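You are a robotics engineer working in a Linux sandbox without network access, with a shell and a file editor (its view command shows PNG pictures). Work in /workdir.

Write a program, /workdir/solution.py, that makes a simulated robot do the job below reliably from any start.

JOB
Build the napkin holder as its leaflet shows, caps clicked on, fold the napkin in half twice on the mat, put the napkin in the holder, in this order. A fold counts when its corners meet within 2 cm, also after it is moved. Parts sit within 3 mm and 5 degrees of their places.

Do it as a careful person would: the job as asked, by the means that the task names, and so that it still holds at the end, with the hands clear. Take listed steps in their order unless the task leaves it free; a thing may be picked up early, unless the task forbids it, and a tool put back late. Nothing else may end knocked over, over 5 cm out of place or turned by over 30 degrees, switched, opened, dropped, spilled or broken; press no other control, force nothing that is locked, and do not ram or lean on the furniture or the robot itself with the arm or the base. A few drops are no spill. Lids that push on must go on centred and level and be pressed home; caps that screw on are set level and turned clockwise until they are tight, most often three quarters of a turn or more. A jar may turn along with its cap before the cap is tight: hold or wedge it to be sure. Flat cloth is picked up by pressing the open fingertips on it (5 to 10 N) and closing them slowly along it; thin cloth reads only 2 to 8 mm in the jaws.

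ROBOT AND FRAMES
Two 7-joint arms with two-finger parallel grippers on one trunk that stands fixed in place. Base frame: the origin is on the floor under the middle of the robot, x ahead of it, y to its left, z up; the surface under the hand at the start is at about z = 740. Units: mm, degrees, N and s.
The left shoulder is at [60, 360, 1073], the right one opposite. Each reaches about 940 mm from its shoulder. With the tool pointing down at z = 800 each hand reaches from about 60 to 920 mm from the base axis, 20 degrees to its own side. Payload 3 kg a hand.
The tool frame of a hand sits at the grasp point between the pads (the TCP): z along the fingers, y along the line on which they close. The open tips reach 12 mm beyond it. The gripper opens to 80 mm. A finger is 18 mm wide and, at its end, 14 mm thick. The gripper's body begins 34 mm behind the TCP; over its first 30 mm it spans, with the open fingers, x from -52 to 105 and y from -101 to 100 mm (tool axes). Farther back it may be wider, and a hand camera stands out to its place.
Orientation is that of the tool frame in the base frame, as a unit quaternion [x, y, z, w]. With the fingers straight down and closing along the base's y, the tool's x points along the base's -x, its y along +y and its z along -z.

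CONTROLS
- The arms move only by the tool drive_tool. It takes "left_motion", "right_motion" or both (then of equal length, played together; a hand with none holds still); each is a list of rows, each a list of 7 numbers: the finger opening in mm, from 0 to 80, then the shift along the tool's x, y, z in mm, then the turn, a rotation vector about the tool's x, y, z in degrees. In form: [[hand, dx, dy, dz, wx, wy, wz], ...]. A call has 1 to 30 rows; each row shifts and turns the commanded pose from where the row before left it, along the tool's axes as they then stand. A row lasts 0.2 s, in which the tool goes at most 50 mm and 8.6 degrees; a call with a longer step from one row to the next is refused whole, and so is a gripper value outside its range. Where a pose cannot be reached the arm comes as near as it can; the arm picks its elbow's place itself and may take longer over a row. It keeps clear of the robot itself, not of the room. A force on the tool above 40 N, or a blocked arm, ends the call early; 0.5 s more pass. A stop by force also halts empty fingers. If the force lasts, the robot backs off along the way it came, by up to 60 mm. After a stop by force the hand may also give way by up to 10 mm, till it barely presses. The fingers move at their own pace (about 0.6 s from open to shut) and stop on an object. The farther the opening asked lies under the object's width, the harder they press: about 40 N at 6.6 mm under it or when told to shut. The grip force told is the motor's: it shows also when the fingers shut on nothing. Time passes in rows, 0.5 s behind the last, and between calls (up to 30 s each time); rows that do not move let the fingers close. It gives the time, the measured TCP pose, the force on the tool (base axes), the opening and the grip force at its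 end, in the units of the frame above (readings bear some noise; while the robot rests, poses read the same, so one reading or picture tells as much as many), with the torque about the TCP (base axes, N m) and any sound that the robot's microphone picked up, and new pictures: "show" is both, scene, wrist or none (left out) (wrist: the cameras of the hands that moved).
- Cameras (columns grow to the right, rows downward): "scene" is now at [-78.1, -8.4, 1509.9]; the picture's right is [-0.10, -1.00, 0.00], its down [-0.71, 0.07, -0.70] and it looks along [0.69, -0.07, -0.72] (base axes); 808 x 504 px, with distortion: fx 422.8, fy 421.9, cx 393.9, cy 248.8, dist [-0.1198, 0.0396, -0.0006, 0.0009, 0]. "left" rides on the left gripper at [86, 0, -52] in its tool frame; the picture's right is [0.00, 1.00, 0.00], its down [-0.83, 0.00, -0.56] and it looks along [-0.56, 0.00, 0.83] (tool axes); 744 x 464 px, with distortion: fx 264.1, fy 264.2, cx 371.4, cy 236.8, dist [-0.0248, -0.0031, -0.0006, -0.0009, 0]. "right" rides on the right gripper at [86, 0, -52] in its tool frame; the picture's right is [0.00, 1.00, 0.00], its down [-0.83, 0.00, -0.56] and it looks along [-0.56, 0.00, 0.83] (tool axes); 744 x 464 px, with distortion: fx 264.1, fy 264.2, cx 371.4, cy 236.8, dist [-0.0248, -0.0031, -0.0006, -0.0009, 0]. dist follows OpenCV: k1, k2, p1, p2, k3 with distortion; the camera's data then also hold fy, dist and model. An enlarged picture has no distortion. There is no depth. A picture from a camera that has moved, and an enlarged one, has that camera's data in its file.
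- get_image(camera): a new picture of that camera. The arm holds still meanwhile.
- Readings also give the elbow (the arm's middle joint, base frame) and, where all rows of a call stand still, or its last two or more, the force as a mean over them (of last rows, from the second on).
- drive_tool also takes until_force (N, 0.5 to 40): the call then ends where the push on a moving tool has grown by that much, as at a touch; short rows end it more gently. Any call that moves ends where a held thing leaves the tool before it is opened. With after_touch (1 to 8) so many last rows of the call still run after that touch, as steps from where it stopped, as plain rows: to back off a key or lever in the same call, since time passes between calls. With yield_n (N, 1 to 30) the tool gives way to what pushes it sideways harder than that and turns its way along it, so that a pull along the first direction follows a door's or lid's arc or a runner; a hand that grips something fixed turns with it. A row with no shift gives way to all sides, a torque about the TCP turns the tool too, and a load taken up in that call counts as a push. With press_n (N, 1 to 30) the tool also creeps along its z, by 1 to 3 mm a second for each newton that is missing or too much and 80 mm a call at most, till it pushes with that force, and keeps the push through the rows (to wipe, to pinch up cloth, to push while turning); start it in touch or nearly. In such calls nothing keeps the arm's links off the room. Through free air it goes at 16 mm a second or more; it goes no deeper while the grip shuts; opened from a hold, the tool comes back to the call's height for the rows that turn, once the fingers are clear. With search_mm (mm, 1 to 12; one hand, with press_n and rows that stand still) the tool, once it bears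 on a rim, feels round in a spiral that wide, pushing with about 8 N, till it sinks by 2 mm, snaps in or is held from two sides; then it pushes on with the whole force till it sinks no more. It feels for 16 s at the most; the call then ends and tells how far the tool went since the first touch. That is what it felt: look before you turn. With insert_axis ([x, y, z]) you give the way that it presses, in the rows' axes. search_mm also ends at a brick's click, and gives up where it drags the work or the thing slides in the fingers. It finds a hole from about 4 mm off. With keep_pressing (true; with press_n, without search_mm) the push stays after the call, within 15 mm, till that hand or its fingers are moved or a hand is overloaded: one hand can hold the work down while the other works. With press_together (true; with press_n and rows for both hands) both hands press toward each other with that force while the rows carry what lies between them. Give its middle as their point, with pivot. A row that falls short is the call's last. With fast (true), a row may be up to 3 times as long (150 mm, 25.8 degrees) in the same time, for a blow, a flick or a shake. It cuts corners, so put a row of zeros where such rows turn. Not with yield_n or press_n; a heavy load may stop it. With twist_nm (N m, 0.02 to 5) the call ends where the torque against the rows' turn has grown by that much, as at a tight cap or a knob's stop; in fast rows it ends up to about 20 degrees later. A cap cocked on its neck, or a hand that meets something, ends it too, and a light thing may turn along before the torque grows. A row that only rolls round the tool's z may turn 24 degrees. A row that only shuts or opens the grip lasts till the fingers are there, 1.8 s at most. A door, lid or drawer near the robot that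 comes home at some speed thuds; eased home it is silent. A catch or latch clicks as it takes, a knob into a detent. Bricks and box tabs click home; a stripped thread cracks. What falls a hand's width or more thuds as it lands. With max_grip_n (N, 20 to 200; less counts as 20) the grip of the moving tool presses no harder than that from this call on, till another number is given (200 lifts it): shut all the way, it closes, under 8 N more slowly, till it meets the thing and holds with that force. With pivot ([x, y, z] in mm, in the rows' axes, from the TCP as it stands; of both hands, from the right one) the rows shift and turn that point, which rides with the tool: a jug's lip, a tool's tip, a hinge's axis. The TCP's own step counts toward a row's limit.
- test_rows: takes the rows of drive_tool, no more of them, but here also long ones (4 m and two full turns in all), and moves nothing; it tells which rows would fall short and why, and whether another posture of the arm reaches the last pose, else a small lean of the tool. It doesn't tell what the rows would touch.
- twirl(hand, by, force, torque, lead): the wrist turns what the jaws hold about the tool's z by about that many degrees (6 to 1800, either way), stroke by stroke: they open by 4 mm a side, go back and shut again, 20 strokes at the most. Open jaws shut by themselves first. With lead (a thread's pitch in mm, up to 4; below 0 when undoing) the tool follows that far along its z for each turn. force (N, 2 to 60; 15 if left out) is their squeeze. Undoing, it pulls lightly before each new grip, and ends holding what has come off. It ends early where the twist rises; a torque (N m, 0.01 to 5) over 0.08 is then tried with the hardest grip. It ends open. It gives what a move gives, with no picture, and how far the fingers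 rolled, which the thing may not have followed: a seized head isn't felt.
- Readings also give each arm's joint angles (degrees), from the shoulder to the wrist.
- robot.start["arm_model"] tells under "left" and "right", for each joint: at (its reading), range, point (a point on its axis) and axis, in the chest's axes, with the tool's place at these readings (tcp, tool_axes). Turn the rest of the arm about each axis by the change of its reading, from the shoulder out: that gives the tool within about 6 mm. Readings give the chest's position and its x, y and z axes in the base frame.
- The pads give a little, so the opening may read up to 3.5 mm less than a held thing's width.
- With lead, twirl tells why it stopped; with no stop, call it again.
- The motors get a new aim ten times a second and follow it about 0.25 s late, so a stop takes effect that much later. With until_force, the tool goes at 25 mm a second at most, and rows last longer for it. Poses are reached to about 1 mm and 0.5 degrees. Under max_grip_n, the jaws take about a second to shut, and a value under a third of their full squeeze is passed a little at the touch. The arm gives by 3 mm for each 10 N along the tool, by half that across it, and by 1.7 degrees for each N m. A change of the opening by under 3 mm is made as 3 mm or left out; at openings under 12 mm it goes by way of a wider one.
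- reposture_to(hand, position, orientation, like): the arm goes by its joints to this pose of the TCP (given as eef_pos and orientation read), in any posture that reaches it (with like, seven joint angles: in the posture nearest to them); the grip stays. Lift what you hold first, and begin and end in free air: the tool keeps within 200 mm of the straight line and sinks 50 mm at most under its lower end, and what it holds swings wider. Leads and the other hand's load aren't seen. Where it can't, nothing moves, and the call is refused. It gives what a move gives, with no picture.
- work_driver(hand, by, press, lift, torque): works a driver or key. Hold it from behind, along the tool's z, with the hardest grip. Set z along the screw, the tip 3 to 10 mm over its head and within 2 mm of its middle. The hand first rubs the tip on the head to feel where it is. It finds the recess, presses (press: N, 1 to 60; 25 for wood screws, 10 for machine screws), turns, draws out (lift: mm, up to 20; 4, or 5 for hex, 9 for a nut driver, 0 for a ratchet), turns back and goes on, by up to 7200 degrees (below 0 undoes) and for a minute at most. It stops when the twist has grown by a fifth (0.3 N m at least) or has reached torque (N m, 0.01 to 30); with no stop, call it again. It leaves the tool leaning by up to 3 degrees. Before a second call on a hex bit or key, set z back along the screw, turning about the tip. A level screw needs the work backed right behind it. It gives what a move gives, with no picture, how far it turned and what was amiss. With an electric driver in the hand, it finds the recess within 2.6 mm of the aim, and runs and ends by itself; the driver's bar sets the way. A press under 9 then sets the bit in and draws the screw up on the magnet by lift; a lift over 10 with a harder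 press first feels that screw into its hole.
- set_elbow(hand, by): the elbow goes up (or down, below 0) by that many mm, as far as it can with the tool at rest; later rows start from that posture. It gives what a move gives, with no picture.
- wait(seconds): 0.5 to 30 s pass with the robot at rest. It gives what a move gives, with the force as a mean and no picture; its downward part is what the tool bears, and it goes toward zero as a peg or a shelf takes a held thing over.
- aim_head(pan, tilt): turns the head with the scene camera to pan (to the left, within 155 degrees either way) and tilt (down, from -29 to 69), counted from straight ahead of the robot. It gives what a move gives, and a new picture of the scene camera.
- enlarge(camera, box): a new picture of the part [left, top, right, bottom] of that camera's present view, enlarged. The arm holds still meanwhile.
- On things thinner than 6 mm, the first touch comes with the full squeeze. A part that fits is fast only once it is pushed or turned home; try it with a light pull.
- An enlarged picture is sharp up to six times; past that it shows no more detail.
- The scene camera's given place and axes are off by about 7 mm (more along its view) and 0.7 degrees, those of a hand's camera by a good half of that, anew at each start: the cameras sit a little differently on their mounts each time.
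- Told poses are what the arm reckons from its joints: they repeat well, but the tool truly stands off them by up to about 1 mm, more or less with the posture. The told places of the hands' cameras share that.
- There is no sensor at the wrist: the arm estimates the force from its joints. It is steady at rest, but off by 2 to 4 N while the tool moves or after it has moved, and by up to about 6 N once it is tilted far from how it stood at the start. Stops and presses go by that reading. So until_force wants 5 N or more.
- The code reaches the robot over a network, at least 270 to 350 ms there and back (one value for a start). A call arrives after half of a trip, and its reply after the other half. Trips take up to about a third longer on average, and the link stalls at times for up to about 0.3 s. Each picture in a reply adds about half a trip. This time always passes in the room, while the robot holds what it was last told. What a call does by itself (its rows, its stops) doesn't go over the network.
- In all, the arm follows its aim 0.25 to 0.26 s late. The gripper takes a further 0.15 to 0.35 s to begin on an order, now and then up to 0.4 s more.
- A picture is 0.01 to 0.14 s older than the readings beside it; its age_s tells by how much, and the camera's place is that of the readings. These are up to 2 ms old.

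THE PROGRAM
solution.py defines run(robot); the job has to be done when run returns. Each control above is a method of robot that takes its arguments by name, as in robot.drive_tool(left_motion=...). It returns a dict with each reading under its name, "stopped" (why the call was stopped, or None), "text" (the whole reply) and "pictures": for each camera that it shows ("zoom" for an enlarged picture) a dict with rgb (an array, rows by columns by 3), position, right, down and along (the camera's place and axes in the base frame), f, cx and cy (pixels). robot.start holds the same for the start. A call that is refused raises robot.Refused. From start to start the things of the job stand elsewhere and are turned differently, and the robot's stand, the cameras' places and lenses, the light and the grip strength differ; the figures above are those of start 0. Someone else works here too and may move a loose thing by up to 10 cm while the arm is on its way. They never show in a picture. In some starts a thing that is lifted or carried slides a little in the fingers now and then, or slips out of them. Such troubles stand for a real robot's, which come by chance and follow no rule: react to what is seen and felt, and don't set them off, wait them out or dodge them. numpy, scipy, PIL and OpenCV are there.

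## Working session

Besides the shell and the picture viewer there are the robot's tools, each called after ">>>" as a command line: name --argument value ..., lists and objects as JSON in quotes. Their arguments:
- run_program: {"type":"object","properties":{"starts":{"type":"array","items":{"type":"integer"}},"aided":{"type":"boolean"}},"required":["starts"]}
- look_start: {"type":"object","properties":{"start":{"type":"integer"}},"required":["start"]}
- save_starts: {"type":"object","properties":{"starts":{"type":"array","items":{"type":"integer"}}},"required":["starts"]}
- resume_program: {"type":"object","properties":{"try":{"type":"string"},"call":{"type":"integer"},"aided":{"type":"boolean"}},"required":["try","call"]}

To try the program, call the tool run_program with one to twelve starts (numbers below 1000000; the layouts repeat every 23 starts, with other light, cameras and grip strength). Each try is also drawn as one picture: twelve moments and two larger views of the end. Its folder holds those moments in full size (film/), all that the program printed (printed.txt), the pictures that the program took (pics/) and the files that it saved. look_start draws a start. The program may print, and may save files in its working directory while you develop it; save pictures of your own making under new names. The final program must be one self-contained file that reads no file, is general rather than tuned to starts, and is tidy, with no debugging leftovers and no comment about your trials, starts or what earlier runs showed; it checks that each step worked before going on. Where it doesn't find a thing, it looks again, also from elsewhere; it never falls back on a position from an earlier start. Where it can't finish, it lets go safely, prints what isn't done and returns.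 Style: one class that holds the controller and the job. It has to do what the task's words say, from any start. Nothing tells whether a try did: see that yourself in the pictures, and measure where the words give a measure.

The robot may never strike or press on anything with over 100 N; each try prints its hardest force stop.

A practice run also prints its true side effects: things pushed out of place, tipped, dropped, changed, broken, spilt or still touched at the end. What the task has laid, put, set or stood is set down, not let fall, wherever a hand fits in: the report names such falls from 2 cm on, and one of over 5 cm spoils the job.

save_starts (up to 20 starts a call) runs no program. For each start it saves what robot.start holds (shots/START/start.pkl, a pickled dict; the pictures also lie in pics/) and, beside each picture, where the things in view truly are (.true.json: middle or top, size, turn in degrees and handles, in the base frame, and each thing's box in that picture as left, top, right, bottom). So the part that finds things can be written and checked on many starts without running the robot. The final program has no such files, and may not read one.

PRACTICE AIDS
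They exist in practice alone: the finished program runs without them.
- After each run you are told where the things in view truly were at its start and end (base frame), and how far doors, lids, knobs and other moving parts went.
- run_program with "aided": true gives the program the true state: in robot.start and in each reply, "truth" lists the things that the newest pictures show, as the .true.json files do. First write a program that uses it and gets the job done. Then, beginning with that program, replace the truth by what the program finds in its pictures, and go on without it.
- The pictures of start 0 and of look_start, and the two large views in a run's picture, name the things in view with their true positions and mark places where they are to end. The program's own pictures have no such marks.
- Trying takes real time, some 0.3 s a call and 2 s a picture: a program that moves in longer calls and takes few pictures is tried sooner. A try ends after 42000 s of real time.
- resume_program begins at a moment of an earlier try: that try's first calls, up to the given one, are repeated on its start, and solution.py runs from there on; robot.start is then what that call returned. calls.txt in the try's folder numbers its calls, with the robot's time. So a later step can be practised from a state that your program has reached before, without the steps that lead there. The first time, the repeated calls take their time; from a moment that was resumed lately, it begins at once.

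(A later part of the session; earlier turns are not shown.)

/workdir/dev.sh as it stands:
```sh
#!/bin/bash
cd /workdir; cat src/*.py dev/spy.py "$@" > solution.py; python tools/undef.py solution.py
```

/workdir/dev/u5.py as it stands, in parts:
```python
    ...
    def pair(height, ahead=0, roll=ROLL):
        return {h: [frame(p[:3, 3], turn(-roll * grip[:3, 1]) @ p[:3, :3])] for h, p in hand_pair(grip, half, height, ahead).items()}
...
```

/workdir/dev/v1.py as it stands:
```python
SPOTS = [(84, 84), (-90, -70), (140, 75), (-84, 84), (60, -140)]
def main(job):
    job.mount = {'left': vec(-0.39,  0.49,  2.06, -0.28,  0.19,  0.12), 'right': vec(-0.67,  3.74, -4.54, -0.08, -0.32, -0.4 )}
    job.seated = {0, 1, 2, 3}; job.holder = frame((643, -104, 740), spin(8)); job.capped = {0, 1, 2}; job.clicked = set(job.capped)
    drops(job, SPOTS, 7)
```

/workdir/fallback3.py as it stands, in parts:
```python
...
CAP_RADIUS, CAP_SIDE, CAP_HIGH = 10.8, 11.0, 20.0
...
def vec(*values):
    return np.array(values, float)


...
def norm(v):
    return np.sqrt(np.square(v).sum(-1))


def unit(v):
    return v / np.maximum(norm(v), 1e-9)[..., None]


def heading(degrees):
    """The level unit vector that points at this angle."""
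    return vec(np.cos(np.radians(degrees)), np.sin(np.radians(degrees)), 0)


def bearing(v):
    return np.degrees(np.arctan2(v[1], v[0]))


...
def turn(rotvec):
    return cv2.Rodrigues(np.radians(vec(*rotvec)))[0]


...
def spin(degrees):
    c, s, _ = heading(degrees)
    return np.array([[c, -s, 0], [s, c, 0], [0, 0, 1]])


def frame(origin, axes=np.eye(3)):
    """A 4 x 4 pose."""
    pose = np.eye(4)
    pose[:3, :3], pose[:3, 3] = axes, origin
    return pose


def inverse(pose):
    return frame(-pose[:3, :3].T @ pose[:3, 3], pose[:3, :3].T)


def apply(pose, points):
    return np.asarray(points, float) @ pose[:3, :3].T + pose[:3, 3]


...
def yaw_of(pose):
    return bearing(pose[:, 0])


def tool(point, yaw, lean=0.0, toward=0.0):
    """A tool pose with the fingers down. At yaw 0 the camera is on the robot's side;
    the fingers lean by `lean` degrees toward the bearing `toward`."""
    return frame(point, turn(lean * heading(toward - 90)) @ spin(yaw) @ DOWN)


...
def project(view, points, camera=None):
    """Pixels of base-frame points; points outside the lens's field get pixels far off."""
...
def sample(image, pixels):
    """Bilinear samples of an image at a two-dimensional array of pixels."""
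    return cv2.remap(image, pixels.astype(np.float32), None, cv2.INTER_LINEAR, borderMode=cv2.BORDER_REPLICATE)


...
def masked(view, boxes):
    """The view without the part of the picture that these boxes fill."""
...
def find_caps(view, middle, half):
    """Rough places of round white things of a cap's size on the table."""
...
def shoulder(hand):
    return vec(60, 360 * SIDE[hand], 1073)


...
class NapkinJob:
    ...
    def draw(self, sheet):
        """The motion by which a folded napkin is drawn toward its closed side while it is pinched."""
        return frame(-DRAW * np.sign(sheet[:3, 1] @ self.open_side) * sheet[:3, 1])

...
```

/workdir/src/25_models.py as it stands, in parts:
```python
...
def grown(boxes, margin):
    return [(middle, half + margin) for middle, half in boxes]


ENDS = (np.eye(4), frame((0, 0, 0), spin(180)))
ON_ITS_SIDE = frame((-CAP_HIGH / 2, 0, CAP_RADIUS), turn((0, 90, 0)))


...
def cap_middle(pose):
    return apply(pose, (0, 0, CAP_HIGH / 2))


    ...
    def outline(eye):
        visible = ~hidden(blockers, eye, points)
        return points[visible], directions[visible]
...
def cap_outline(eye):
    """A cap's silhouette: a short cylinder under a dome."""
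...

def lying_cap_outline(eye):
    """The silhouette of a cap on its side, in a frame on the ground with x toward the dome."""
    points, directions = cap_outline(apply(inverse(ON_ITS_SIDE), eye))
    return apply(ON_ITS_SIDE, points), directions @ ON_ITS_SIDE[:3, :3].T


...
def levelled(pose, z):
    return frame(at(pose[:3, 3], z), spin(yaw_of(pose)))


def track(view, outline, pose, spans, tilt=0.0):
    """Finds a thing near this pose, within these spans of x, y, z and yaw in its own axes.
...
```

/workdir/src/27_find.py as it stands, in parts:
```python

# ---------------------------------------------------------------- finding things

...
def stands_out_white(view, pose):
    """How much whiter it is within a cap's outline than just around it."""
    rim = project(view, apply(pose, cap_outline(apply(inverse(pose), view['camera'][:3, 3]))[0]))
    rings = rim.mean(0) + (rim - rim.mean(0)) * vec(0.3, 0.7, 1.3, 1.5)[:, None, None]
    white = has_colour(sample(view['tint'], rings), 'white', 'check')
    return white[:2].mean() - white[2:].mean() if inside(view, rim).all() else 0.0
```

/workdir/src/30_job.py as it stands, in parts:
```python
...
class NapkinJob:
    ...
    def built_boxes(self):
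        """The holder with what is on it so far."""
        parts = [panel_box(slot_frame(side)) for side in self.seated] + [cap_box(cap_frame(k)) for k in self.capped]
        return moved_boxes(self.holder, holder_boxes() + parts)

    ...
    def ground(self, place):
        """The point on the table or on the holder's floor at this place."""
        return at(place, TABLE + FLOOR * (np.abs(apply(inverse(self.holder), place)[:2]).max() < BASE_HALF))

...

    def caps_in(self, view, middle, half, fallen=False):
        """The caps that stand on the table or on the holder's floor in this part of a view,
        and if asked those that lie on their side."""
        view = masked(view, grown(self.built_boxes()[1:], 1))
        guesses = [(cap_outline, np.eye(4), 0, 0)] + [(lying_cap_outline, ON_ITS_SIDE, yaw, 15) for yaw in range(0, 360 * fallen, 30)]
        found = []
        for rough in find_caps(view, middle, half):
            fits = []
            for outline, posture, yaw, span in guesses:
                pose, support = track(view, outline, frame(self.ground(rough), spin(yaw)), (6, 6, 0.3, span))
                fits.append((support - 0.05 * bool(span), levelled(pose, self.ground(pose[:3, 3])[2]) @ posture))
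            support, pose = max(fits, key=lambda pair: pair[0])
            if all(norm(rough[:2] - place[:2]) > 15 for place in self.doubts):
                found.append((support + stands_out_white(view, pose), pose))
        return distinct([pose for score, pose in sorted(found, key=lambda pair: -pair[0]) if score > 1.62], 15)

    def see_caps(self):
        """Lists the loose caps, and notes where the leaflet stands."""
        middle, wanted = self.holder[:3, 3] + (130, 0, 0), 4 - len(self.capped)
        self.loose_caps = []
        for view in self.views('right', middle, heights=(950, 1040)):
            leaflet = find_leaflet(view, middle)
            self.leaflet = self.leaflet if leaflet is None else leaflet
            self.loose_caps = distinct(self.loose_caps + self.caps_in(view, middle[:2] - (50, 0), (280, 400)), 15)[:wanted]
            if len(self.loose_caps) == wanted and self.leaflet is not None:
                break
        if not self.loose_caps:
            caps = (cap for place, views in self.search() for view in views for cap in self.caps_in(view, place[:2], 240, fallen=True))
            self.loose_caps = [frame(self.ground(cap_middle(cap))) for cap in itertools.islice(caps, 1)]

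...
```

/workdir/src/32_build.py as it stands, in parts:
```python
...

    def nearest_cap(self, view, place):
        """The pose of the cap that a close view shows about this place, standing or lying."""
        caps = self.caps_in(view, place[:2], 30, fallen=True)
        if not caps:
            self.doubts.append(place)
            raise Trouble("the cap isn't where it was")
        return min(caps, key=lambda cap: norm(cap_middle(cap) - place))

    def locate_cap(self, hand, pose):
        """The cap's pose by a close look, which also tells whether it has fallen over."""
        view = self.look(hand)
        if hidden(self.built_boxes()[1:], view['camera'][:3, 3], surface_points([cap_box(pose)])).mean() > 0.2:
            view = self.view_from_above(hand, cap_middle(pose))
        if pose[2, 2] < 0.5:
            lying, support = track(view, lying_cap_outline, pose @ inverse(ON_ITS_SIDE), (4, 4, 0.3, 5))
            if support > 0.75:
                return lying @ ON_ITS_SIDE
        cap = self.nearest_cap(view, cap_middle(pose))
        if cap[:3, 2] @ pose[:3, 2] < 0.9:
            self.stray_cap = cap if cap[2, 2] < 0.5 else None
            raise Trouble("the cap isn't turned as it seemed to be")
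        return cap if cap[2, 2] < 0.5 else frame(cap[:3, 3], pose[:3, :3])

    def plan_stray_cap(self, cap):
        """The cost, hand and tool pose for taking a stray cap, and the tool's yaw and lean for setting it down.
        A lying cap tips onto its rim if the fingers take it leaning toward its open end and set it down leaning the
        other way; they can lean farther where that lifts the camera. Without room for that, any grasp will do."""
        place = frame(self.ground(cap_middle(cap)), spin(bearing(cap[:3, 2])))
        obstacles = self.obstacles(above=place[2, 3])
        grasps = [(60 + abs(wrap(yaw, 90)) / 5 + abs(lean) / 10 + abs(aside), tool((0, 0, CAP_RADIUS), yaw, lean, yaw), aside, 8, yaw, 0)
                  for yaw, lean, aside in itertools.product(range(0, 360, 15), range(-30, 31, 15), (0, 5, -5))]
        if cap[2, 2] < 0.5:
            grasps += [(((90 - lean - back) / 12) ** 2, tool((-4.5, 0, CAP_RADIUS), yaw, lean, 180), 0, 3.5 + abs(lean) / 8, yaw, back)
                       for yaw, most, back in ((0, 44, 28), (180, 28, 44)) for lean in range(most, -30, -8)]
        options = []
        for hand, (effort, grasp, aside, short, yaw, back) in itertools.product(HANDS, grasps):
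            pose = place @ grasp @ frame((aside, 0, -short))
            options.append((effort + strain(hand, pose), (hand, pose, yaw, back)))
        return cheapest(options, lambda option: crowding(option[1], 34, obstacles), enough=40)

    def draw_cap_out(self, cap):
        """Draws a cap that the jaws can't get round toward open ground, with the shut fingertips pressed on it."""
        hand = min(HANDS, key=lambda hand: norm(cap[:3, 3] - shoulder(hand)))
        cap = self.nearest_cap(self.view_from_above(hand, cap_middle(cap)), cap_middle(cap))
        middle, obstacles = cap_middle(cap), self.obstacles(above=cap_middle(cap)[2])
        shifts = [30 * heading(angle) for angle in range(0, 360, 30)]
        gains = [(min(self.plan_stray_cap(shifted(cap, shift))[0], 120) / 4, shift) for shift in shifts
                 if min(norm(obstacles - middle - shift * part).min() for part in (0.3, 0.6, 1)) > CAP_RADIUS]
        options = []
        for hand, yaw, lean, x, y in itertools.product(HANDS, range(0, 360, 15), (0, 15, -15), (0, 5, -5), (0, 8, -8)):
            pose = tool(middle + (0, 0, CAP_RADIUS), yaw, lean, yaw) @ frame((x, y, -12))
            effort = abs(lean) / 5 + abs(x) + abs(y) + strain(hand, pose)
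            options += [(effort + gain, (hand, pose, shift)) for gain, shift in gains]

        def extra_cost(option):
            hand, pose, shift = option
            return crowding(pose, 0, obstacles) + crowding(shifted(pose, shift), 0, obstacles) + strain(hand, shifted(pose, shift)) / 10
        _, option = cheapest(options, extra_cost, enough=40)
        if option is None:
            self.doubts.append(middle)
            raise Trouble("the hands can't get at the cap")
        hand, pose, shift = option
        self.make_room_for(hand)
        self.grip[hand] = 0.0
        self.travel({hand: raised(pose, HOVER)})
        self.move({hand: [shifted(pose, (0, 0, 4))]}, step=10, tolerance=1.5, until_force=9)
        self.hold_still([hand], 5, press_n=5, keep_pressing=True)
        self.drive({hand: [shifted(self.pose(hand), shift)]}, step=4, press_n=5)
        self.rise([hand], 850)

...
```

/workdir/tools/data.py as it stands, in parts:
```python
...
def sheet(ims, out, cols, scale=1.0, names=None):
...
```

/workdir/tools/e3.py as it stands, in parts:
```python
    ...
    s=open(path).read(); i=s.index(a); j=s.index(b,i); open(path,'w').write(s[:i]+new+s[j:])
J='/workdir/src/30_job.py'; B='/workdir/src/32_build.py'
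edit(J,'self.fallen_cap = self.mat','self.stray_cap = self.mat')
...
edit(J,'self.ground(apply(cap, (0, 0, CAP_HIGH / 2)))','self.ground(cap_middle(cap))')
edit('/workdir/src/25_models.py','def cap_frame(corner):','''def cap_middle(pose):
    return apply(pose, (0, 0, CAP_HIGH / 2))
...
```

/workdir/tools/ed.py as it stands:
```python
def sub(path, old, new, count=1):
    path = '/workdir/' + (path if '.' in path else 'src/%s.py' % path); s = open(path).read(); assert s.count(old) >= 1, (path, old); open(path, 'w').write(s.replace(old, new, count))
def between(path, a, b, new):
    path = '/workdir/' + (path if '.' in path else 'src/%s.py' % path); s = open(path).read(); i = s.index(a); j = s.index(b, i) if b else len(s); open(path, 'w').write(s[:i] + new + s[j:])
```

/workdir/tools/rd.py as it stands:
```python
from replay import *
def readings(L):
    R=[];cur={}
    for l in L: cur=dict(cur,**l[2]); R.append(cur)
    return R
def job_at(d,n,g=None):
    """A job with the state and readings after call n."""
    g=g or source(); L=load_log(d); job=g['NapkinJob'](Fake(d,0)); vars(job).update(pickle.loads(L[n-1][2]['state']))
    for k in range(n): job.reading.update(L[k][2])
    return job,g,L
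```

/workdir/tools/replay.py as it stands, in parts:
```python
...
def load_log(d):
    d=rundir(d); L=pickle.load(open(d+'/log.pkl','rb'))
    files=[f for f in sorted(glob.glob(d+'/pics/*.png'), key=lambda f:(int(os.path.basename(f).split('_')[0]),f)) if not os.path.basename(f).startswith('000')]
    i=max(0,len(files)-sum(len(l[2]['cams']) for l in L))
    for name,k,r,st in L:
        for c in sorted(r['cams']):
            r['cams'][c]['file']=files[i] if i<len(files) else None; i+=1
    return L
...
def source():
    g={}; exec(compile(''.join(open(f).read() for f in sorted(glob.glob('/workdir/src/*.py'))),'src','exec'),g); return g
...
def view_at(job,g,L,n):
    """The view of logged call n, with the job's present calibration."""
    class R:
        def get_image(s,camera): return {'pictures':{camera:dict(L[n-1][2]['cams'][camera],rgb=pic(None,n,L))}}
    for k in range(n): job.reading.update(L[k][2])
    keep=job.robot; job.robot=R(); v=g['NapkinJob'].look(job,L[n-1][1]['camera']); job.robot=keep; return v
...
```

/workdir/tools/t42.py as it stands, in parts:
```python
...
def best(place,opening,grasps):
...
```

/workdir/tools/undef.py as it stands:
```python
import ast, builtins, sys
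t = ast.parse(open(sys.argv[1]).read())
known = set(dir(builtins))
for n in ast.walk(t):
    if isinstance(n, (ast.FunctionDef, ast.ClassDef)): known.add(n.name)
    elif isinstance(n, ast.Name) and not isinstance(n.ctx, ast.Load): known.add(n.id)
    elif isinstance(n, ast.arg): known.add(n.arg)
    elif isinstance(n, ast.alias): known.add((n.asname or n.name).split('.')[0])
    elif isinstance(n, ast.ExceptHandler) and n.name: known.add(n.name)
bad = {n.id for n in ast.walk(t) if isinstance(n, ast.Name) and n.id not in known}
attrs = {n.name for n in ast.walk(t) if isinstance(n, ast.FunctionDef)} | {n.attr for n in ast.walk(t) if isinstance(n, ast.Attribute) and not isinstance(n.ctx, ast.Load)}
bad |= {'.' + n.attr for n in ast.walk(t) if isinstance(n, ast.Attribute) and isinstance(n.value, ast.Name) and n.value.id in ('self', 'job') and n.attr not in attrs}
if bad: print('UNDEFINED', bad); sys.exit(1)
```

View /workdir/v/a.png

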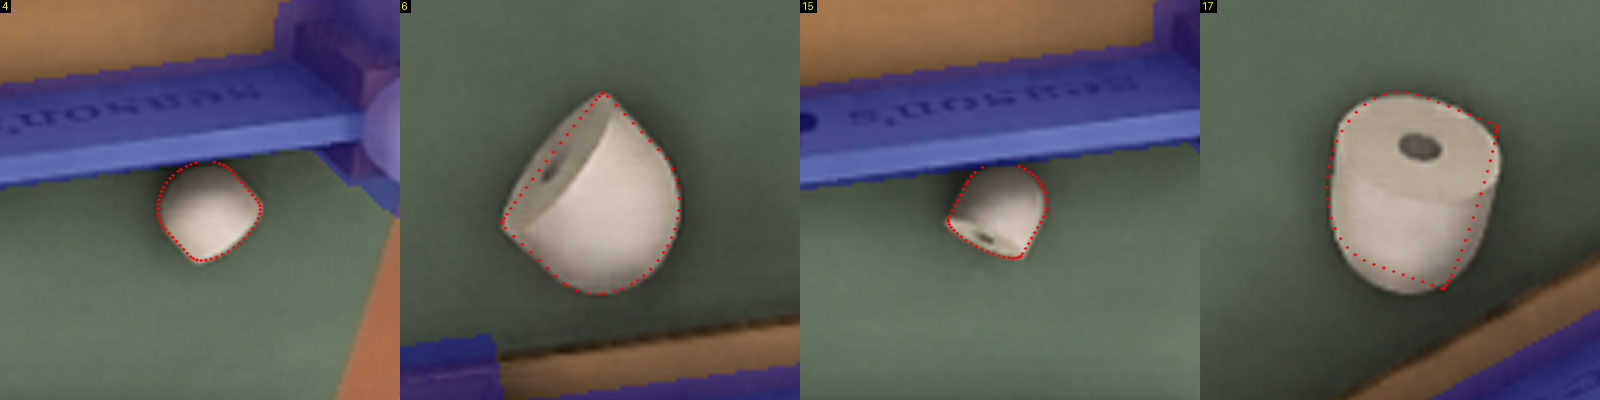

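```bash
cd /workdir/tools && grep -l "stand_cap_up" ../runs/*/spy.txt | tr '\n' ' '; cat > t45.py <<'EOF'
from rd import *
import sys,time,glob
g=source(); globals().update({k:v for k,v in g.items() if not k.startswith('__')})
def fallen(dip): return frame((0, 0, CAP_RADIUS), turn((0, 90 + dip, 0))) @ frame((0, 0, -CAP_HIGH / 2))
def posed(P):
    def o(eye):
        p,d=cap_outline(apply(inverse(P),eye)); return apply(P,p), d@P[:3,:3].T
    return o
cases=[('/workdir/runs/269_start534',6,vec(772,-7,750)),('/workdir/runs/269_start534',17,vec(775,-27,750))]
for f in sorted(glob.glob('/workdir/runs/2*/spy.txt')):
    if 'stand_cap_up' not in open(f).read(): continue
    d=f[:-8]
    try: L=load_log(d)
    except Exception: continue
    last=None
    for i,l in enumerate(L):
        s=pickle.loads(l[2]['state'])
        if l[0]=='get_image' and 'stand_cap_up' in l[3]: cases.append((d,i+1,None))
print(len(cases)); ims=[]; names=[]
for d,n,p in cases[:2]+cases[2:][-18:]:
    job,_,L=job_at(d,n,g); v=view_at(job,g,L,n)
    if p is None: p=v['tool'][:3,3]
    v=masked(v, grown(job.built_boxes()[1:], 1))
    for rough in find_caps(v,p[:2],30)[:1]:
        out=[]; best=(0,)
        for dip in (0,15,30,45,60):
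            o=posed(fallen(dip)); pose,sup=max((track(v,o,frame(job.ground(rough),spin(y)),(6,6,0.3,15)) for y in range(0,360,30)),key=lambda f:f[1])
            out.append('%d:%.2f(%4.0f)'%(dip,sup,yaw_of(pose)))
            if sup>best[0]: best=(sup,o,pose,dip)
        print(d[-14:],n,*out)
        img=draw(g,v,best[1],best[2],4); u=(project(v,rough)*4).astype(int); img=np.pad(img,((140,140),(140,140),(0,0))); ims.append(img[u[1]:u[1]+280,u[0]:u[0]+280]); names.append(best[3])
sheet(ims,'/workdir/v/a.png',5,0.9,names)
EOF
time python3 t45.py
```

```text
../runs/198_start138/spy.txt ../runs/198_start140/spy.txt ../runs/198_start142/spy.txt ../runs/203_start306/spy.txt ../runs/250_start494/spy.txt ../runs/251_start494/spy.txt 25
s/269_start534 6 0:0.80(-131) 15:1.00(-133) 30:0.85(-133) 45:0.80(-135) 60:0.78(-136)
s/269_start534 17 0:0.73(  52) 15:0.85( 146) 30:1.00( 149) 45:0.90( 153) 60:0.87( 148)
s/250_start494 184 0:1.00(-103) 15:0.92(-102) 30:0.82(  86) 45:0.90(-104) 60:1.00(-104)
s/250_start494 187 0:0.77(  83) 15:0.78(  76) 30:0.85(  75) 45:0.85(  75) 60:0.58( -99)
s/250_start494 190 0:1.00(-102) 15:0.83(-100) 30:0.78(-106) 45:1.00(-104) 60:0.82(  90)
s/250_start494 193 0:0.80(-176) 15:0.73( 147) 30:0.90(  76) 45:0.85(  76) 60:0.68(-101)
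s/250_start494 196 0:1.00(-101) 15:0.92(-101) 30:0.80(  77) 45:0.88(-104) 60:1.00(-104)
s/250_start494 199 0:0.75(  84) 15:0.78( 157) 30:0.90(  77) 45:0.88(  89) 60:0.58(-136)
s/250_start494 202 0:1.00(-104) 15:0.77( -83) 30:0.82( -70) 45:0.82( -69) 60:0.75( -42)
s/250_start494 205 0:0.82(  77) 15:0.75( 159) 30:0.83(  73) 45:0.80(  73) 60:0.55(  29)
s/250_start494 208 0:1.00(-103) 15:0.93(-102) 30:0.78(  13) 45:0.93(-104) 60:0.98(-106)
s/250_start494 211 0:0.83(  82) 15:0.75(  81) 30:0.83(  74) 45:0.85(  71) 60:0.58( -45)
s/250_start494 214 0:1.00(-101) 15:0.92(-101) 30:0.80(  75) 45:0.88(-104) 60:0.98(-105)
s/250_start494 217 0:0.80(  82) 15:0.78( 163) 30:0.87(  76) 45:0.85(  74) 60:0.65(-103)
s/250_start494 220 0:1.00(-102) 15:0.93(-102) 30:0.82(  81) 45:0.93(-103) 60:1.00(-105)
s/250_start494 223 0:0.82(-178) 15:0.80( 157) 30:0.90(  76) 45:0.88(  75) 60:0.60( -45)
s/250_start494 226 0:1.00(-101) 15:1.00( -94) 30:0.80( -87) 45:0.78( -66) 60:0.85( -14)
s/251_start494 9 0:0.78(  75) 15:0.72(  80) 30:0.83(  72) 45:0.78(  70) 60:0.58( -49)
s/251_start494 21 0:1.00(-102) 15:0.77( -98) 30:0.72( -83) 45:0.82( -51) 60:0.75( -13)
s/251_start494 101 0:1.00(  78) 15:0.93(  83) 30:0.82( -94) 45:0.82(  78) 60:1.00(  86)
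real	0m22.498s
user	0m37.772s
sys	0m0.296s
```

View /workdir/v/a.png

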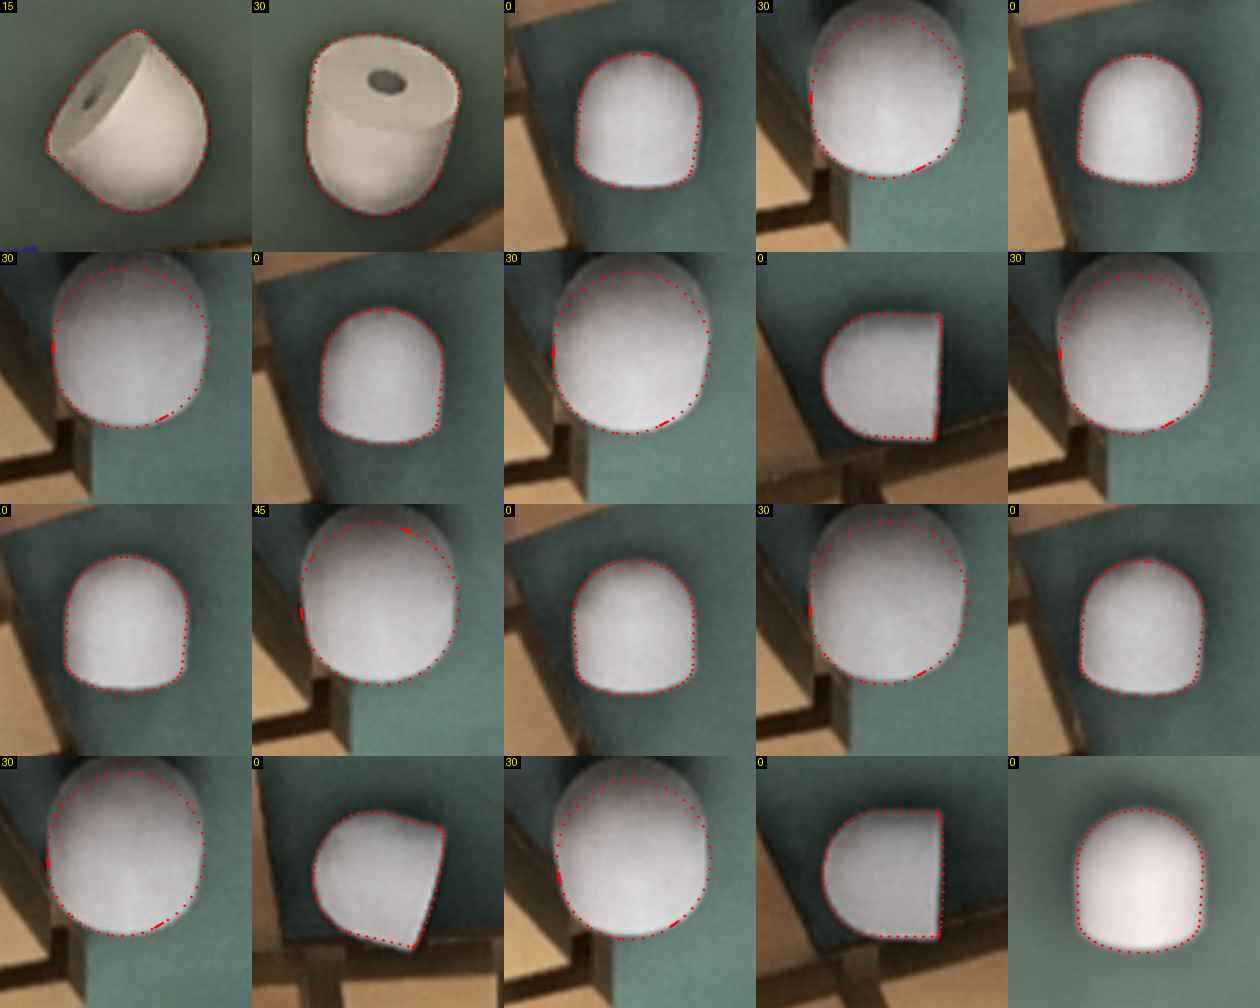

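```bash
cd /workdir/tools && python3 - <<'EOF'
from ed import *
sub('25_models','ON_ITS_SIDE = frame((-CAP_HIGH / 2, 0, CAP_RADIUS), turn((0, 90, 0)))\n','')
between('25_models','def lying_cap_outline','# ------','''def on_its_side(dip):
    """A fallen cap's pose in a frame on the ground with x toward its dome, which dips by this angle."""
    return frame((0, 0, CAP_RADIUS), turn((0, 90 + dip, 0))) @ frame((0, 0, -CAP_HIGH / 2))


def posed_outline(outline, pose):
    """The outline of a shape that has this pose in the frame to be tracked."""
    def posed(eye):
        points, directions = outline(apply(inverse(pose), eye))
        return apply(pose, points), directions @ pose[:3, :3].T
    return posed


''')
open('/workdir/src/27_find.py','a').write('''

def hole_evidence(view, pose):
    """1 if the hole of a cap at this pose shows dark, -1 if it should but doesn't, and 0 if it faces away."""
    if unit(apply(inverse(pose), view['camera'][:3, 3]))[2] > -0.45:
        return 0
    rings = apply(pose, [[radius * heading(angle) for angle in range(0, 360, 30)] for radius in (1, 3, 7)])
    brightness = sample(view['tint'], project(view, rings))[..., 2]
    return 1 if np.median(brightness[-1]) - brightness[:-1].min() > 0.2 else -1
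''')
between('30_job','    def caps_in','            if all(norm(rough','''    def caps_in(self, view, middle, half, dips=()):
        """The caps that stand on the table or on the holder's floor in this part of a view,
        and those that lie on their side with their dome dipping by about one of these angles."""
        view = masked(view, grown(self.built_boxes()[1:], 1))
        guesses = [(np.eye(4), 0, 0)] + [(on_its_side(dip), yaw, 15) for dip in dips for yaw in range(0, 360, 30)]
        found = []
        for rough in find_caps(view, middle, half):
            fits = []
            for posture, yaw, span in guesses:
                place, support = track(view, posed_outline(cap_outline, posture), frame(self.ground(rough), spin(yaw)), (6, 6, 0.3, span))
                fits.append((support - 0.05 * bool(span), levelled(place, self.ground(place[:3, 3])[2]) @ posture))
            support, pose = max(fits, key=lambda pair: pair[0] + 0.12 * hole_evidence(view, pair[1]))
''')
sub('30_job','240, fallen=True','240, dips=(10,)')
sub('32_build','30, fallen=True','30, dips=range(0, 90, 20)')
between('32_build',"        if pose[2, 2] < 0.5:\n            lying","        cap = self.nearest_cap(view, cap_middle(pose))",'''        if pose[2, 2] < 0.5:
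            posture = inverse(self.under_cap(pose)) @ pose
            place, support = track(view, posed_outline(cap_outline, posture), self.under_cap(pose), (4, 4, 0.3, 5))
            if support > 0.75:
                return place @ posture
''')
sub('32_build','    def nearest_cap','''    def under_cap(self, cap):
        """The frame on the ground under a cap, with x toward its dome if it lies on its side."""
        return frame(self.ground(cap_middle(cap)), spin(bearing(cap[:3, 2])))

    def nearest_cap''')
sub('32_build','place = frame(self.ground(cap_middle(cap)), spin(bearing(cap[:3, 2])))','place = self.under_cap(cap)')
sub('32_build','''range(0, 360, 15), (0, 15, -15), (0, 5, -5), (0, 8, -8)):
            pose = tool(middle + (0, 0, CAP_RADIUS), yaw, lean, yaw) @ frame((x, y, -12))
            effort = abs(lean) / 5''','''range(0, 360, 15), (0, 10, 20), (0, 5, -5), (0, 8, -8)):
            pose = tool(middle, yaw, lean, bearing(middle - shoulder(hand))) @ frame((x, y, -CAP_RADIUS - 12))
            effort = lean / 5''')
sub('32_build','for part in (0.3, 0.6, 1)) > CAP_RADIUS]','for part in (0.3, 0.6, 1)) > CAP_RADIUS - 1]')
EOF
cat > t46.py <<'EOF'
from rd import *
import sys,time,glob
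g=source(); globals().update({k:v for k,v in g.items() if not k.startswith('__')})
def scores(job,v,p):
    v=masked(v, grown(job.built_boxes()[1:], 1)); out=[]
    for rough in find_caps(v,p[:2],30):
        fits=[]
        for dip,posture,yaw,span in [(-90,np.eye(4),0,0)]+[(dip,on_its_side(dip),yaw,15) for dip in range(0,90,20) for yaw in range(0,360,30)]:
            place,sup=track(v,posed_outline(cap_outline,posture),frame(job.ground(rough),spin(yaw)),(6,6,0.3,span)); P=levelled(place,job.ground(place[:3,3])[2])@posture
            fits.append((sup-0.05*bool(span),hole_evidence(v,P),dip,yaw_of(place),stands_out_white(v,P)))
        fits.sort(key=lambda f:-f[0]-0.12*f[1]); out.append(' | '.join('%.2f h%d dip%d yaw%.0f w%.2f'%f for f in fits[:2])+' => %.2f'%(fits[0][0]+fits[0][4]))
    return out
cases=[('268_start534',n,None) for n in (37,63,89,98,124)]+[('269_start534',6,vec(772,-7,750)),('269_start534',17,vec(775,-27,750)),('250_start494',184,None),('250_start494',226,None)]
for d in sorted(glob.glob('/workdir/runs/26[13]_*')):
    L=load_log(d); cases+=[(d[14:],i+1,None) for i,l in enumerate(L) if l[0]=='get_image' and l[3][-3:-1]==['fit_cap','pick']][:2]
for d,n,p in cases:
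    job,_,L=job_at('/workdir/runs/'+d,n,g); v=view_at(job,g,L,n)
    print(d,n,*scores(job,v,v['tool'][:3,3] if p is None else p))
EOF
time python3 t46.py
```

```text
268_start534 37 0.78 h1 dip40 yaw29 w0.79 | 0.78 h1 dip60 yaw-60 w0.78 => 1.57 0.42 h1 dip60 yaw-134 w0.62 | 0.42 h1 dip80 yaw111 w0.43 => 1.03
268_start534 63 0.75 h1 dip80 yaw135 w0.82 | 0.73 h1 dip60 yaw-59 w0.79 => 1.57 0.58 h0 dip0 yaw-107 w0.47 | 0.57 h0 dip0 yaw-107 w0.47 => 1.05
268_start534 89 0.77 h1 dip40 yaw-59 w0.81 | 0.70 h1 dip80 yaw135 w0.82 => 1.57 0.42 h1 dip60 yaw-125 w0.47 | 0.42 h1 dip60 yaw-24 w0.50 => 0.88
268_start534 98 0.87 h1 dip60 yaw-44 w0.77 | 0.82 h1 dip40 yaw24 w0.79 => 1.63
268_start534 124 0.78 h1 dip60 yaw-39 w0.76 | 0.73 h1 dip60 yaw16 w0.76 => 1.54 0.63 h0 dip20 yaw107 w0.46 | 0.62 h0 dip20 yaw107 w0.46 => 1.09
269_start534 6 0.75 h1 dip40 yaw-134 w0.96 | 0.75 h1 dip40 yaw-134 w0.96 => 1.71
269_start534 17 0.83 h1 dip40 yaw151 w0.97 | 0.83 h1 dip40 yaw152 w0.97 => 1.81
250_start494 184 0.95 h0 dip0 yaw-103 w0.95 | 0.95 h0 dip0 yaw-97 w0.93 => 1.90
250_start494 226 0.95 h0 dip0 yaw-101 w0.96 | 0.95 h0 dip0 yaw-101 w0.96 => 1.91
261_start500 100 0.95 h0 dip-90 yaw0 w1.00 | 0.87 h-1 dip40 yaw144 w1.00 => 1.95
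261_start500 124 0.98 h0 dip-90 yaw0 w1.00 | 0.88 h-1 dip40 yaw0 w1.00 => 1.98
261_start501 103 1.00 h0 dip-90 yaw0 w1.00 | 0.87 h-1 dip40 yaw1 w1.00 => 2.00
261_start501 125 1.00 h0 dip-90 yaw-0 w1.00 | 0.87 h-1 dip40 yaw6 w1.00 => 2.00
261_start502 104 1.00 h0 dip-90 yaw0 w1.00 | 0.87 h-1 dip40 yaw23 w1.00 => 2.00
261_start502 126 1.00 h0 dip-90 yaw0 w1.00 | 0.87 h-1 dip40 yaw-21 w1.00 => 2.00
261_start503 120 0.92 h0 dip-90 yaw-0 w1.00 | 0.72 h0 dip0 yaw180 w1.00 => 1.92
261_start503 133 1.00 h0 dip-90 yaw-0 w1.00 | 0.82 h-1 dip40 yaw-86 w1.00 => 2.00
261_start504 127 0.93 h0 dip-90 yaw-0 w1.00 | 0.83 h-1 dip40 yaw-19 w1.00 => 1.93
261_start504 150 0.92 h0 dip-90 yaw0 w1.00 | 0.82 h-1 dip40 yaw23 w1.00 => 1.92
261_start505 103 1.00 h0 dip-90 yaw0 w1.00 | 0.88 h-1 dip40 yaw-1 w1.00 => 2.00
261_start505 124 0.93 h0 dip-90 yaw-0 w1.00 | 0.92 h-1 dip60 yaw180 w1.00 => 1.93
261_start506 103 1.00 h0 dip-90 yaw-0 w1.00 | 0.90 h-1 dip40 yaw-4 w1.00 => 2.00
261_start506 127 1.00 h0 dip-90 yaw-0 w1.00 | 0.75 h0 dip0 yaw-34 w1.00 => 2.00
261_start507 106 0.88 h0 dip-90 yaw0 w1.00 | 0.82 h-1 dip40 yaw20 w1.00 => 1.88
261_start507 132 1.00 h0 dip-90 yaw-0 w1.00 | 0.83 h-1 dip60 yaw8 w1.00 => 2.00
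261_start508 102 0.93 h0 dip-90 yaw-0 w0.91 | 0.68 h1 dip20 yaw14 w0.96 => 1.84 0.32 h1 dip40 yaw-11 w-0.23 | 0.25 h1 dip20 yaw-46 w-0.23 => 0.08
261_start508 124 0.90 h0 dip-90 yaw-0 w1.00 | 0.68 h0 dip0 yaw146 w1.00 => 1.90
261_start509 108 0.95 h0 dip-90 yaw-0 w1.00 | 0.90 h-1 dip80 yaw165 w1.00 => 1.95
261_start509 128 0.97 h0 dip-90 yaw0 w1.00 | 0.92 h-1 dip60 yaw-180 w1.00 => 1.97
261_start510 117 1.00 h0 dip-90 yaw-0 w1.00 | 0.90 h-1 dip40 yaw-38 w1.00 => 2.00
261_start510 144 0.92 h0 dip-90 yaw0 w1.00 | 0.85 h-1 dip40 yaw137 w1.00 => 1.92
261_start511 101 0.98 h0 dip-90 yaw-0 w0.99 | 0.82 h-1 dip60 yaw11 w0.98 => 1.98
261_start511 120 1.00 h0 dip-90 yaw-0 w0.87 | 0.85 h-1 dip20 yaw-9 w0.87 => 1.87
263_start512 104 1.00 h0 dip-90 yaw0 w1.00 | 0.92 h-1 dip40 yaw-1 w1.00 => 2.00
263_start512 127 0.90 h0 dip-90 yaw0 w1.00 | 0.67 h1 dip20 yaw-165 w1.00 => 1.90
263_start513 116 1.00 h0 dip-90 yaw-0 w1.00 | 0.90 h-1 dip40 yaw18 w1.00 => 2.00
263_start513 140 0.93 h0 dip-90 yaw0 w0.96 | 0.80 h0 dip0 yaw-163 w0.97 => 1.89
263_start514 101 0.95 h0 dip-90 yaw-0 w1.00 | 0.88 h-1 dip40 yaw19 w1.00 => 1.95
263_start514 121 1.00 h0 dip-90 yaw0 w1.00 | 0.88 h-1 dip40 yaw-11 w1.00 => 2.00
263_start515 100 1.00 h0 dip-90 yaw-0 w1.00 | 0.93 h-1 dip40 yaw-21 w1.00 => 2.00
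263_start515 123 0.90 h0 dip-90 yaw0 w1.00 | 0.87 h-1 dip60 yaw-175 w1.00 => 1.90
263_start516 104 1.00 h0 dip-90 yaw-0 w1.00 | 0.87 h-1 dip40 yaw12 w1.00 => 2.00
263_start516 130 1.00 h0 dip-90 yaw-0 w1.00 | 0.87 h-1 dip40 yaw-17 w1.00 => 2.00
263_start517 116 1.00 h0 dip-90 yaw0 w1.00 | 0.90 h-1 dip40 yaw22 w1.00 => 2.00
263_start517 138 1.00 h0 dip-90 yaw-0 w1.00 | 0.88 h-1 dip40 yaw1 w1.00 => 2.00
263_start518 134 1.00 h0 dip-90 yaw0 w1.00 | 0.87 h-1 dip40 yaw-52 w1.00 => 2.00
263_start518 157 0.95 h0 dip-90 yaw-0 w1.00 | 0.83 h-1 dip40 yaw18 w1.00 => 1.95
263_start519 103 1.00 h0 dip-90 yaw0 w1.00 | 0.90 h-1 dip40 yaw11 w1.00 => 2.00
263_start519 127 1.00 h0 dip-90 yaw-0 w1.00 | 0.92 h-1 dip40 yaw-4 w1.00 => 2.00
263_start520 106 1.00 h0 dip-90 yaw-0 w1.00 | 0.87 h-1 dip40 yaw7 w1.00 => 2.00
263_start520 130 1.00 h0 dip-90 yaw-0 w1.00 | 0.87 h-1 dip40 yaw14 w1.00 => 2.00
263_start521 107 0.92 h0 dip-90 yaw0 w1.00 | 0.78 h-1 dip60 yaw135 w1.00 => 1.92
263_start521 133 1.00 h0 dip-90 yaw0 w1.00 | 0.77 h-1 dip60 yaw-24 w0.98 => 2.00
263_start522 105 1.00 h0 dip-90 yaw-0 w1.00 | 0.82 h-1 dip40 yaw-6 w1.00 => 2.00
263_start522 129 1.00 h0 dip-90 yaw-0 w1.00 | 0.85 h-1 dip40 yaw-6 w1.00 => 2.00
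263_start524 113 0.98 h0 dip-90 yaw-0 w1.00 | 0.73 h0 dip0 yaw22 w1.00 => 1.98
263_start524 135 1.00 h0 dip-90 yaw0 w1.00 | 0.72 h0 dip0 yaw26 w1.00 => 2.00
real	1m12.429s
user	1m53.314s
sys	0m0.156s
```

```bash
cd /workdir/tools && python3 - <<'EOF'
from ed import *
sub('30_job',"guesses = [(np.eye(4), 0, 0)] + [(on_its_side(dip), yaw, 15) for","guesses = [(np.eye(4), 0, 0, 0)] + [(on_its_side(dip), yaw, 15, 0.05 + dip / 500) for")
sub('30_job',"for posture, yaw, span in guesses:","for posture, yaw, span, handicap in guesses:")
sub('30_job',"support - 0.05 * bool(span)","support - handicap")
sub('32_build','dips=range(0, 90, 20)','dips=range(0, 90, 10)')
EOF
sed -i 's/range(0,90,20)/range(0,90,10)/; s/sup-0.05\*bool(span)/sup-(0.05+dip\/500)*bool(span)/; s/26\[13\]_\*/261_start50[58]/' t46.py; python3 t46.py; cd ..; sed -i 's/drops(job, SPOTS, 7)/drops(job, SPOTS, 12)/' dev/v1.py; ./dev.sh dev/drops.py dev/v1.py
```

```text
268_start534 37 0.83 h0 dip10 yaw47 w0.77 | 0.70 h1 dip40 yaw29 w0.79 => 1.60 0.50 h0 dip0 yaw-107 w0.46 | 0.49 h0 dip20 yaw112 w0.47 => 0.96
268_start534 63 0.67 h1 dip50 yaw-47 w0.78 | 0.66 h1 dip20 yaw40 w0.78 => 1.44 0.58 h0 dip0 yaw-107 w0.47 | 0.57 h0 dip0 yaw-107 w0.47 => 1.05
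268_start534 89 0.72 h1 dip50 yaw-45 w0.78 | 0.69 h1 dip40 yaw-59 w0.81 => 1.49 0.53 h0 dip0 yaw-108 w0.45 | 0.50 h0 dip0 yaw-108 w0.44 => 0.98
268_start534 98 0.75 h1 dip10 yaw35 w0.78 | 0.75 h1 dip60 yaw-44 w0.77 => 1.53
268_start534 124 0.68 h1 dip50 yaw-40 w0.78 | 0.80 h0 dip10 yaw42 w0.78 => 1.47 0.59 h0 dip20 yaw107 w0.46 | 0.58 h0 dip20 yaw107 w0.46 => 1.05
269_start534 6 0.93 h0 dip10 yaw-132 w0.97 | 0.93 h0 dip10 yaw-132 w0.97 => 1.90
269_start534 17 0.89 h1 dip30 yaw149 w0.98 | 0.89 h1 dip30 yaw151 w0.98 => 1.87
250_start494 184 0.95 h0 dip0 yaw-103 w0.95 | 0.95 h0 dip0 yaw-97 w0.93 => 1.90
250_start494 226 0.95 h0 dip0 yaw-101 w0.96 | 0.95 h0 dip0 yaw-101 w0.96 => 1.91
261_start505 103 1.00 h0 dip-90 yaw0 w1.00 | 0.80 h-1 dip40 yaw-1 w1.00 => 2.00
261_start505 124 0.93 h0 dip-90 yaw-0 w1.00 | 0.73 h0 dip0 yaw-166 w1.00 => 1.93
261_start508 102 0.93 h0 dip-90 yaw-0 w0.91 | 0.64 h1 dip20 yaw14 w0.96 => 1.84 0.29 h1 dip30 yaw-47 w-0.24 | 0.24 h1 dip40 yaw-11 w-0.23 => 0.05
261_start508 124 0.90 h0 dip-90 yaw-0 w1.00 | 0.68 h0 dip0 yaw146 w1.00 => 1.90
```

>>> resume_program --try "264_start534" --call 200 --aided true

```text
start 534: the program ran to its end; ended at 1125 s after 299 calls; force stops 1, the hardest at 40 N; side effects: none; picture: runs/270_start534/film.png
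truly, at the start (base frame, mm): holder middle [647.0, -97.0, 768.0], turned -84.0 degrees; snowflake panel middle [649.0, -290.0, 764.0], turned -9.0 degrees; lettered panel middle [643.0, -326.0, 764.0], turned -9.0 degrees; snowflake panel middle [638.0, -361.0, 764.0], turned -9.0 degrees; lettered panel middle [632.0, -397.0, 764.0], turned -9.0 degrees; snow cap middle [814.0, -24.0, 750.0], turned -109.0 degrees; snow cap middle [816.0, 42.0, 750.0], turned -106.0 degrees; snow cap middle [813.0, -125.0, 750.0], turned -93.0 degrees; snow cap middle [798.0, -356.0, 750.0], turned 149.0 degrees; napkin middle [652.0, 278.0, 741.0], its own corners [[496.0, 456.0, 741.0], [472.0, 123.0, 741.0], [808.0, 105.0, 741.0], [831.0, 424.0, 741.0]], 98% lying open; mat top [710.0, 260.0, 740.0], turned 90.0 degrees; holder top [647.0, -97.0, 748.0], turned 96.0 degrees; panel rest middle [640.0, -344.0, 748.0], turned -99.0 degrees; long snowflake arm middle [585.0, -472.0, 746.0], turned -3.0 degrees; long snowflake arm middle [585.0, -538.0, 746.0], turned 1.0 degrees; long snowflake arm middle [735.0, -472.0, 746.0], turned 3.0 degrees
truly, at the end (base frame, mm): holder middle [643.0, -104.0, 768.0], turned -82.0 degrees; snowflake panel middle [627.0, 5.0, 768.0], turned 8.0 degrees; lettered panel middle [752.0, -89.0, 768.0], turned 98.0 degrees; snowflake panel middle [658.0, -213.0, 768.0], turned 8.0 degrees; lettered panel middle [534.0, -120.0, 768.0], turned 98.0 degrees; snow cap middle [767.0, -197.0, 798.0], turned -119.0 degrees; snow cap middle [518.0, -11.0, 798.0], turned -152.0 degrees; snow cap middle [736.0, 20.0, 798.0], turned -74.0 degrees; napkin middle [652.0, 278.0, 741.0], its own corners [[496.0, 456.0, 741.0], [472.0, 123.0, 741.0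], [808.0, 105.0, 741.0], [831.0, 424.0, 741.0]], 98% lying open; mat top [710.0, 260.0, 740.0], turned 90.0 degrees; holder top [643.0, -104.0, 748.0], turned 98.0 degrees; napkin holder leaflet middle [944.0, -165.0, 873.0], turned -90.0 degrees; panel rest middle [641.0, -344.0, 748.0], turned -99.0 degrees; star ornament pack middle [550.0, 760.0, 778.0], turned -90.0 degrees; long snowflake arm middle [735.0, -472.0, 746.0], turned 3.0 degrees; snowflake ornament pack middle [650.0, 760.0, 778.0], turned -84.0 degrees
#0 a cap is in a tight spot
[view_f [[142, 77, 10]]] [draw_c ] [fetch_ ] the cap isn't turned as it seemed to be
[view_f [[152, 65, 10]]] [draw_c ] [fetch_ ] the cap isn't turned as it seemed to be
[fetch_ ] the cap isn't where it was
[search ] the cap isn't where it was
[search ] the cap isn't turned as it seemed to be
[fetch_ ] [search ] => fetched after 331 s
#132 a cap is in a tight spot
[view_f [[77, 85, 18]]] [draw_c ] [fetch_ ] => fetched after 58 s
#156 [search ] a cap is in a tight spot
[view_f [[-90, -71, 18]]] [draw_c ] [fetch_ ] [search ] => fetched after 102 s
#204 a cap is in a tight spot
[view_f [[152, 52, 10]]] [draw_c ] [fetch_ ] => fetched after 59 s
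#228 [search ] a cap is in a tight spot
[view_f [[-91, 83, 18]]] [draw_c ] [fetch_ ] [search ] => fetched after 106 s
#276 ALL ON
calls 299 time 1125
```

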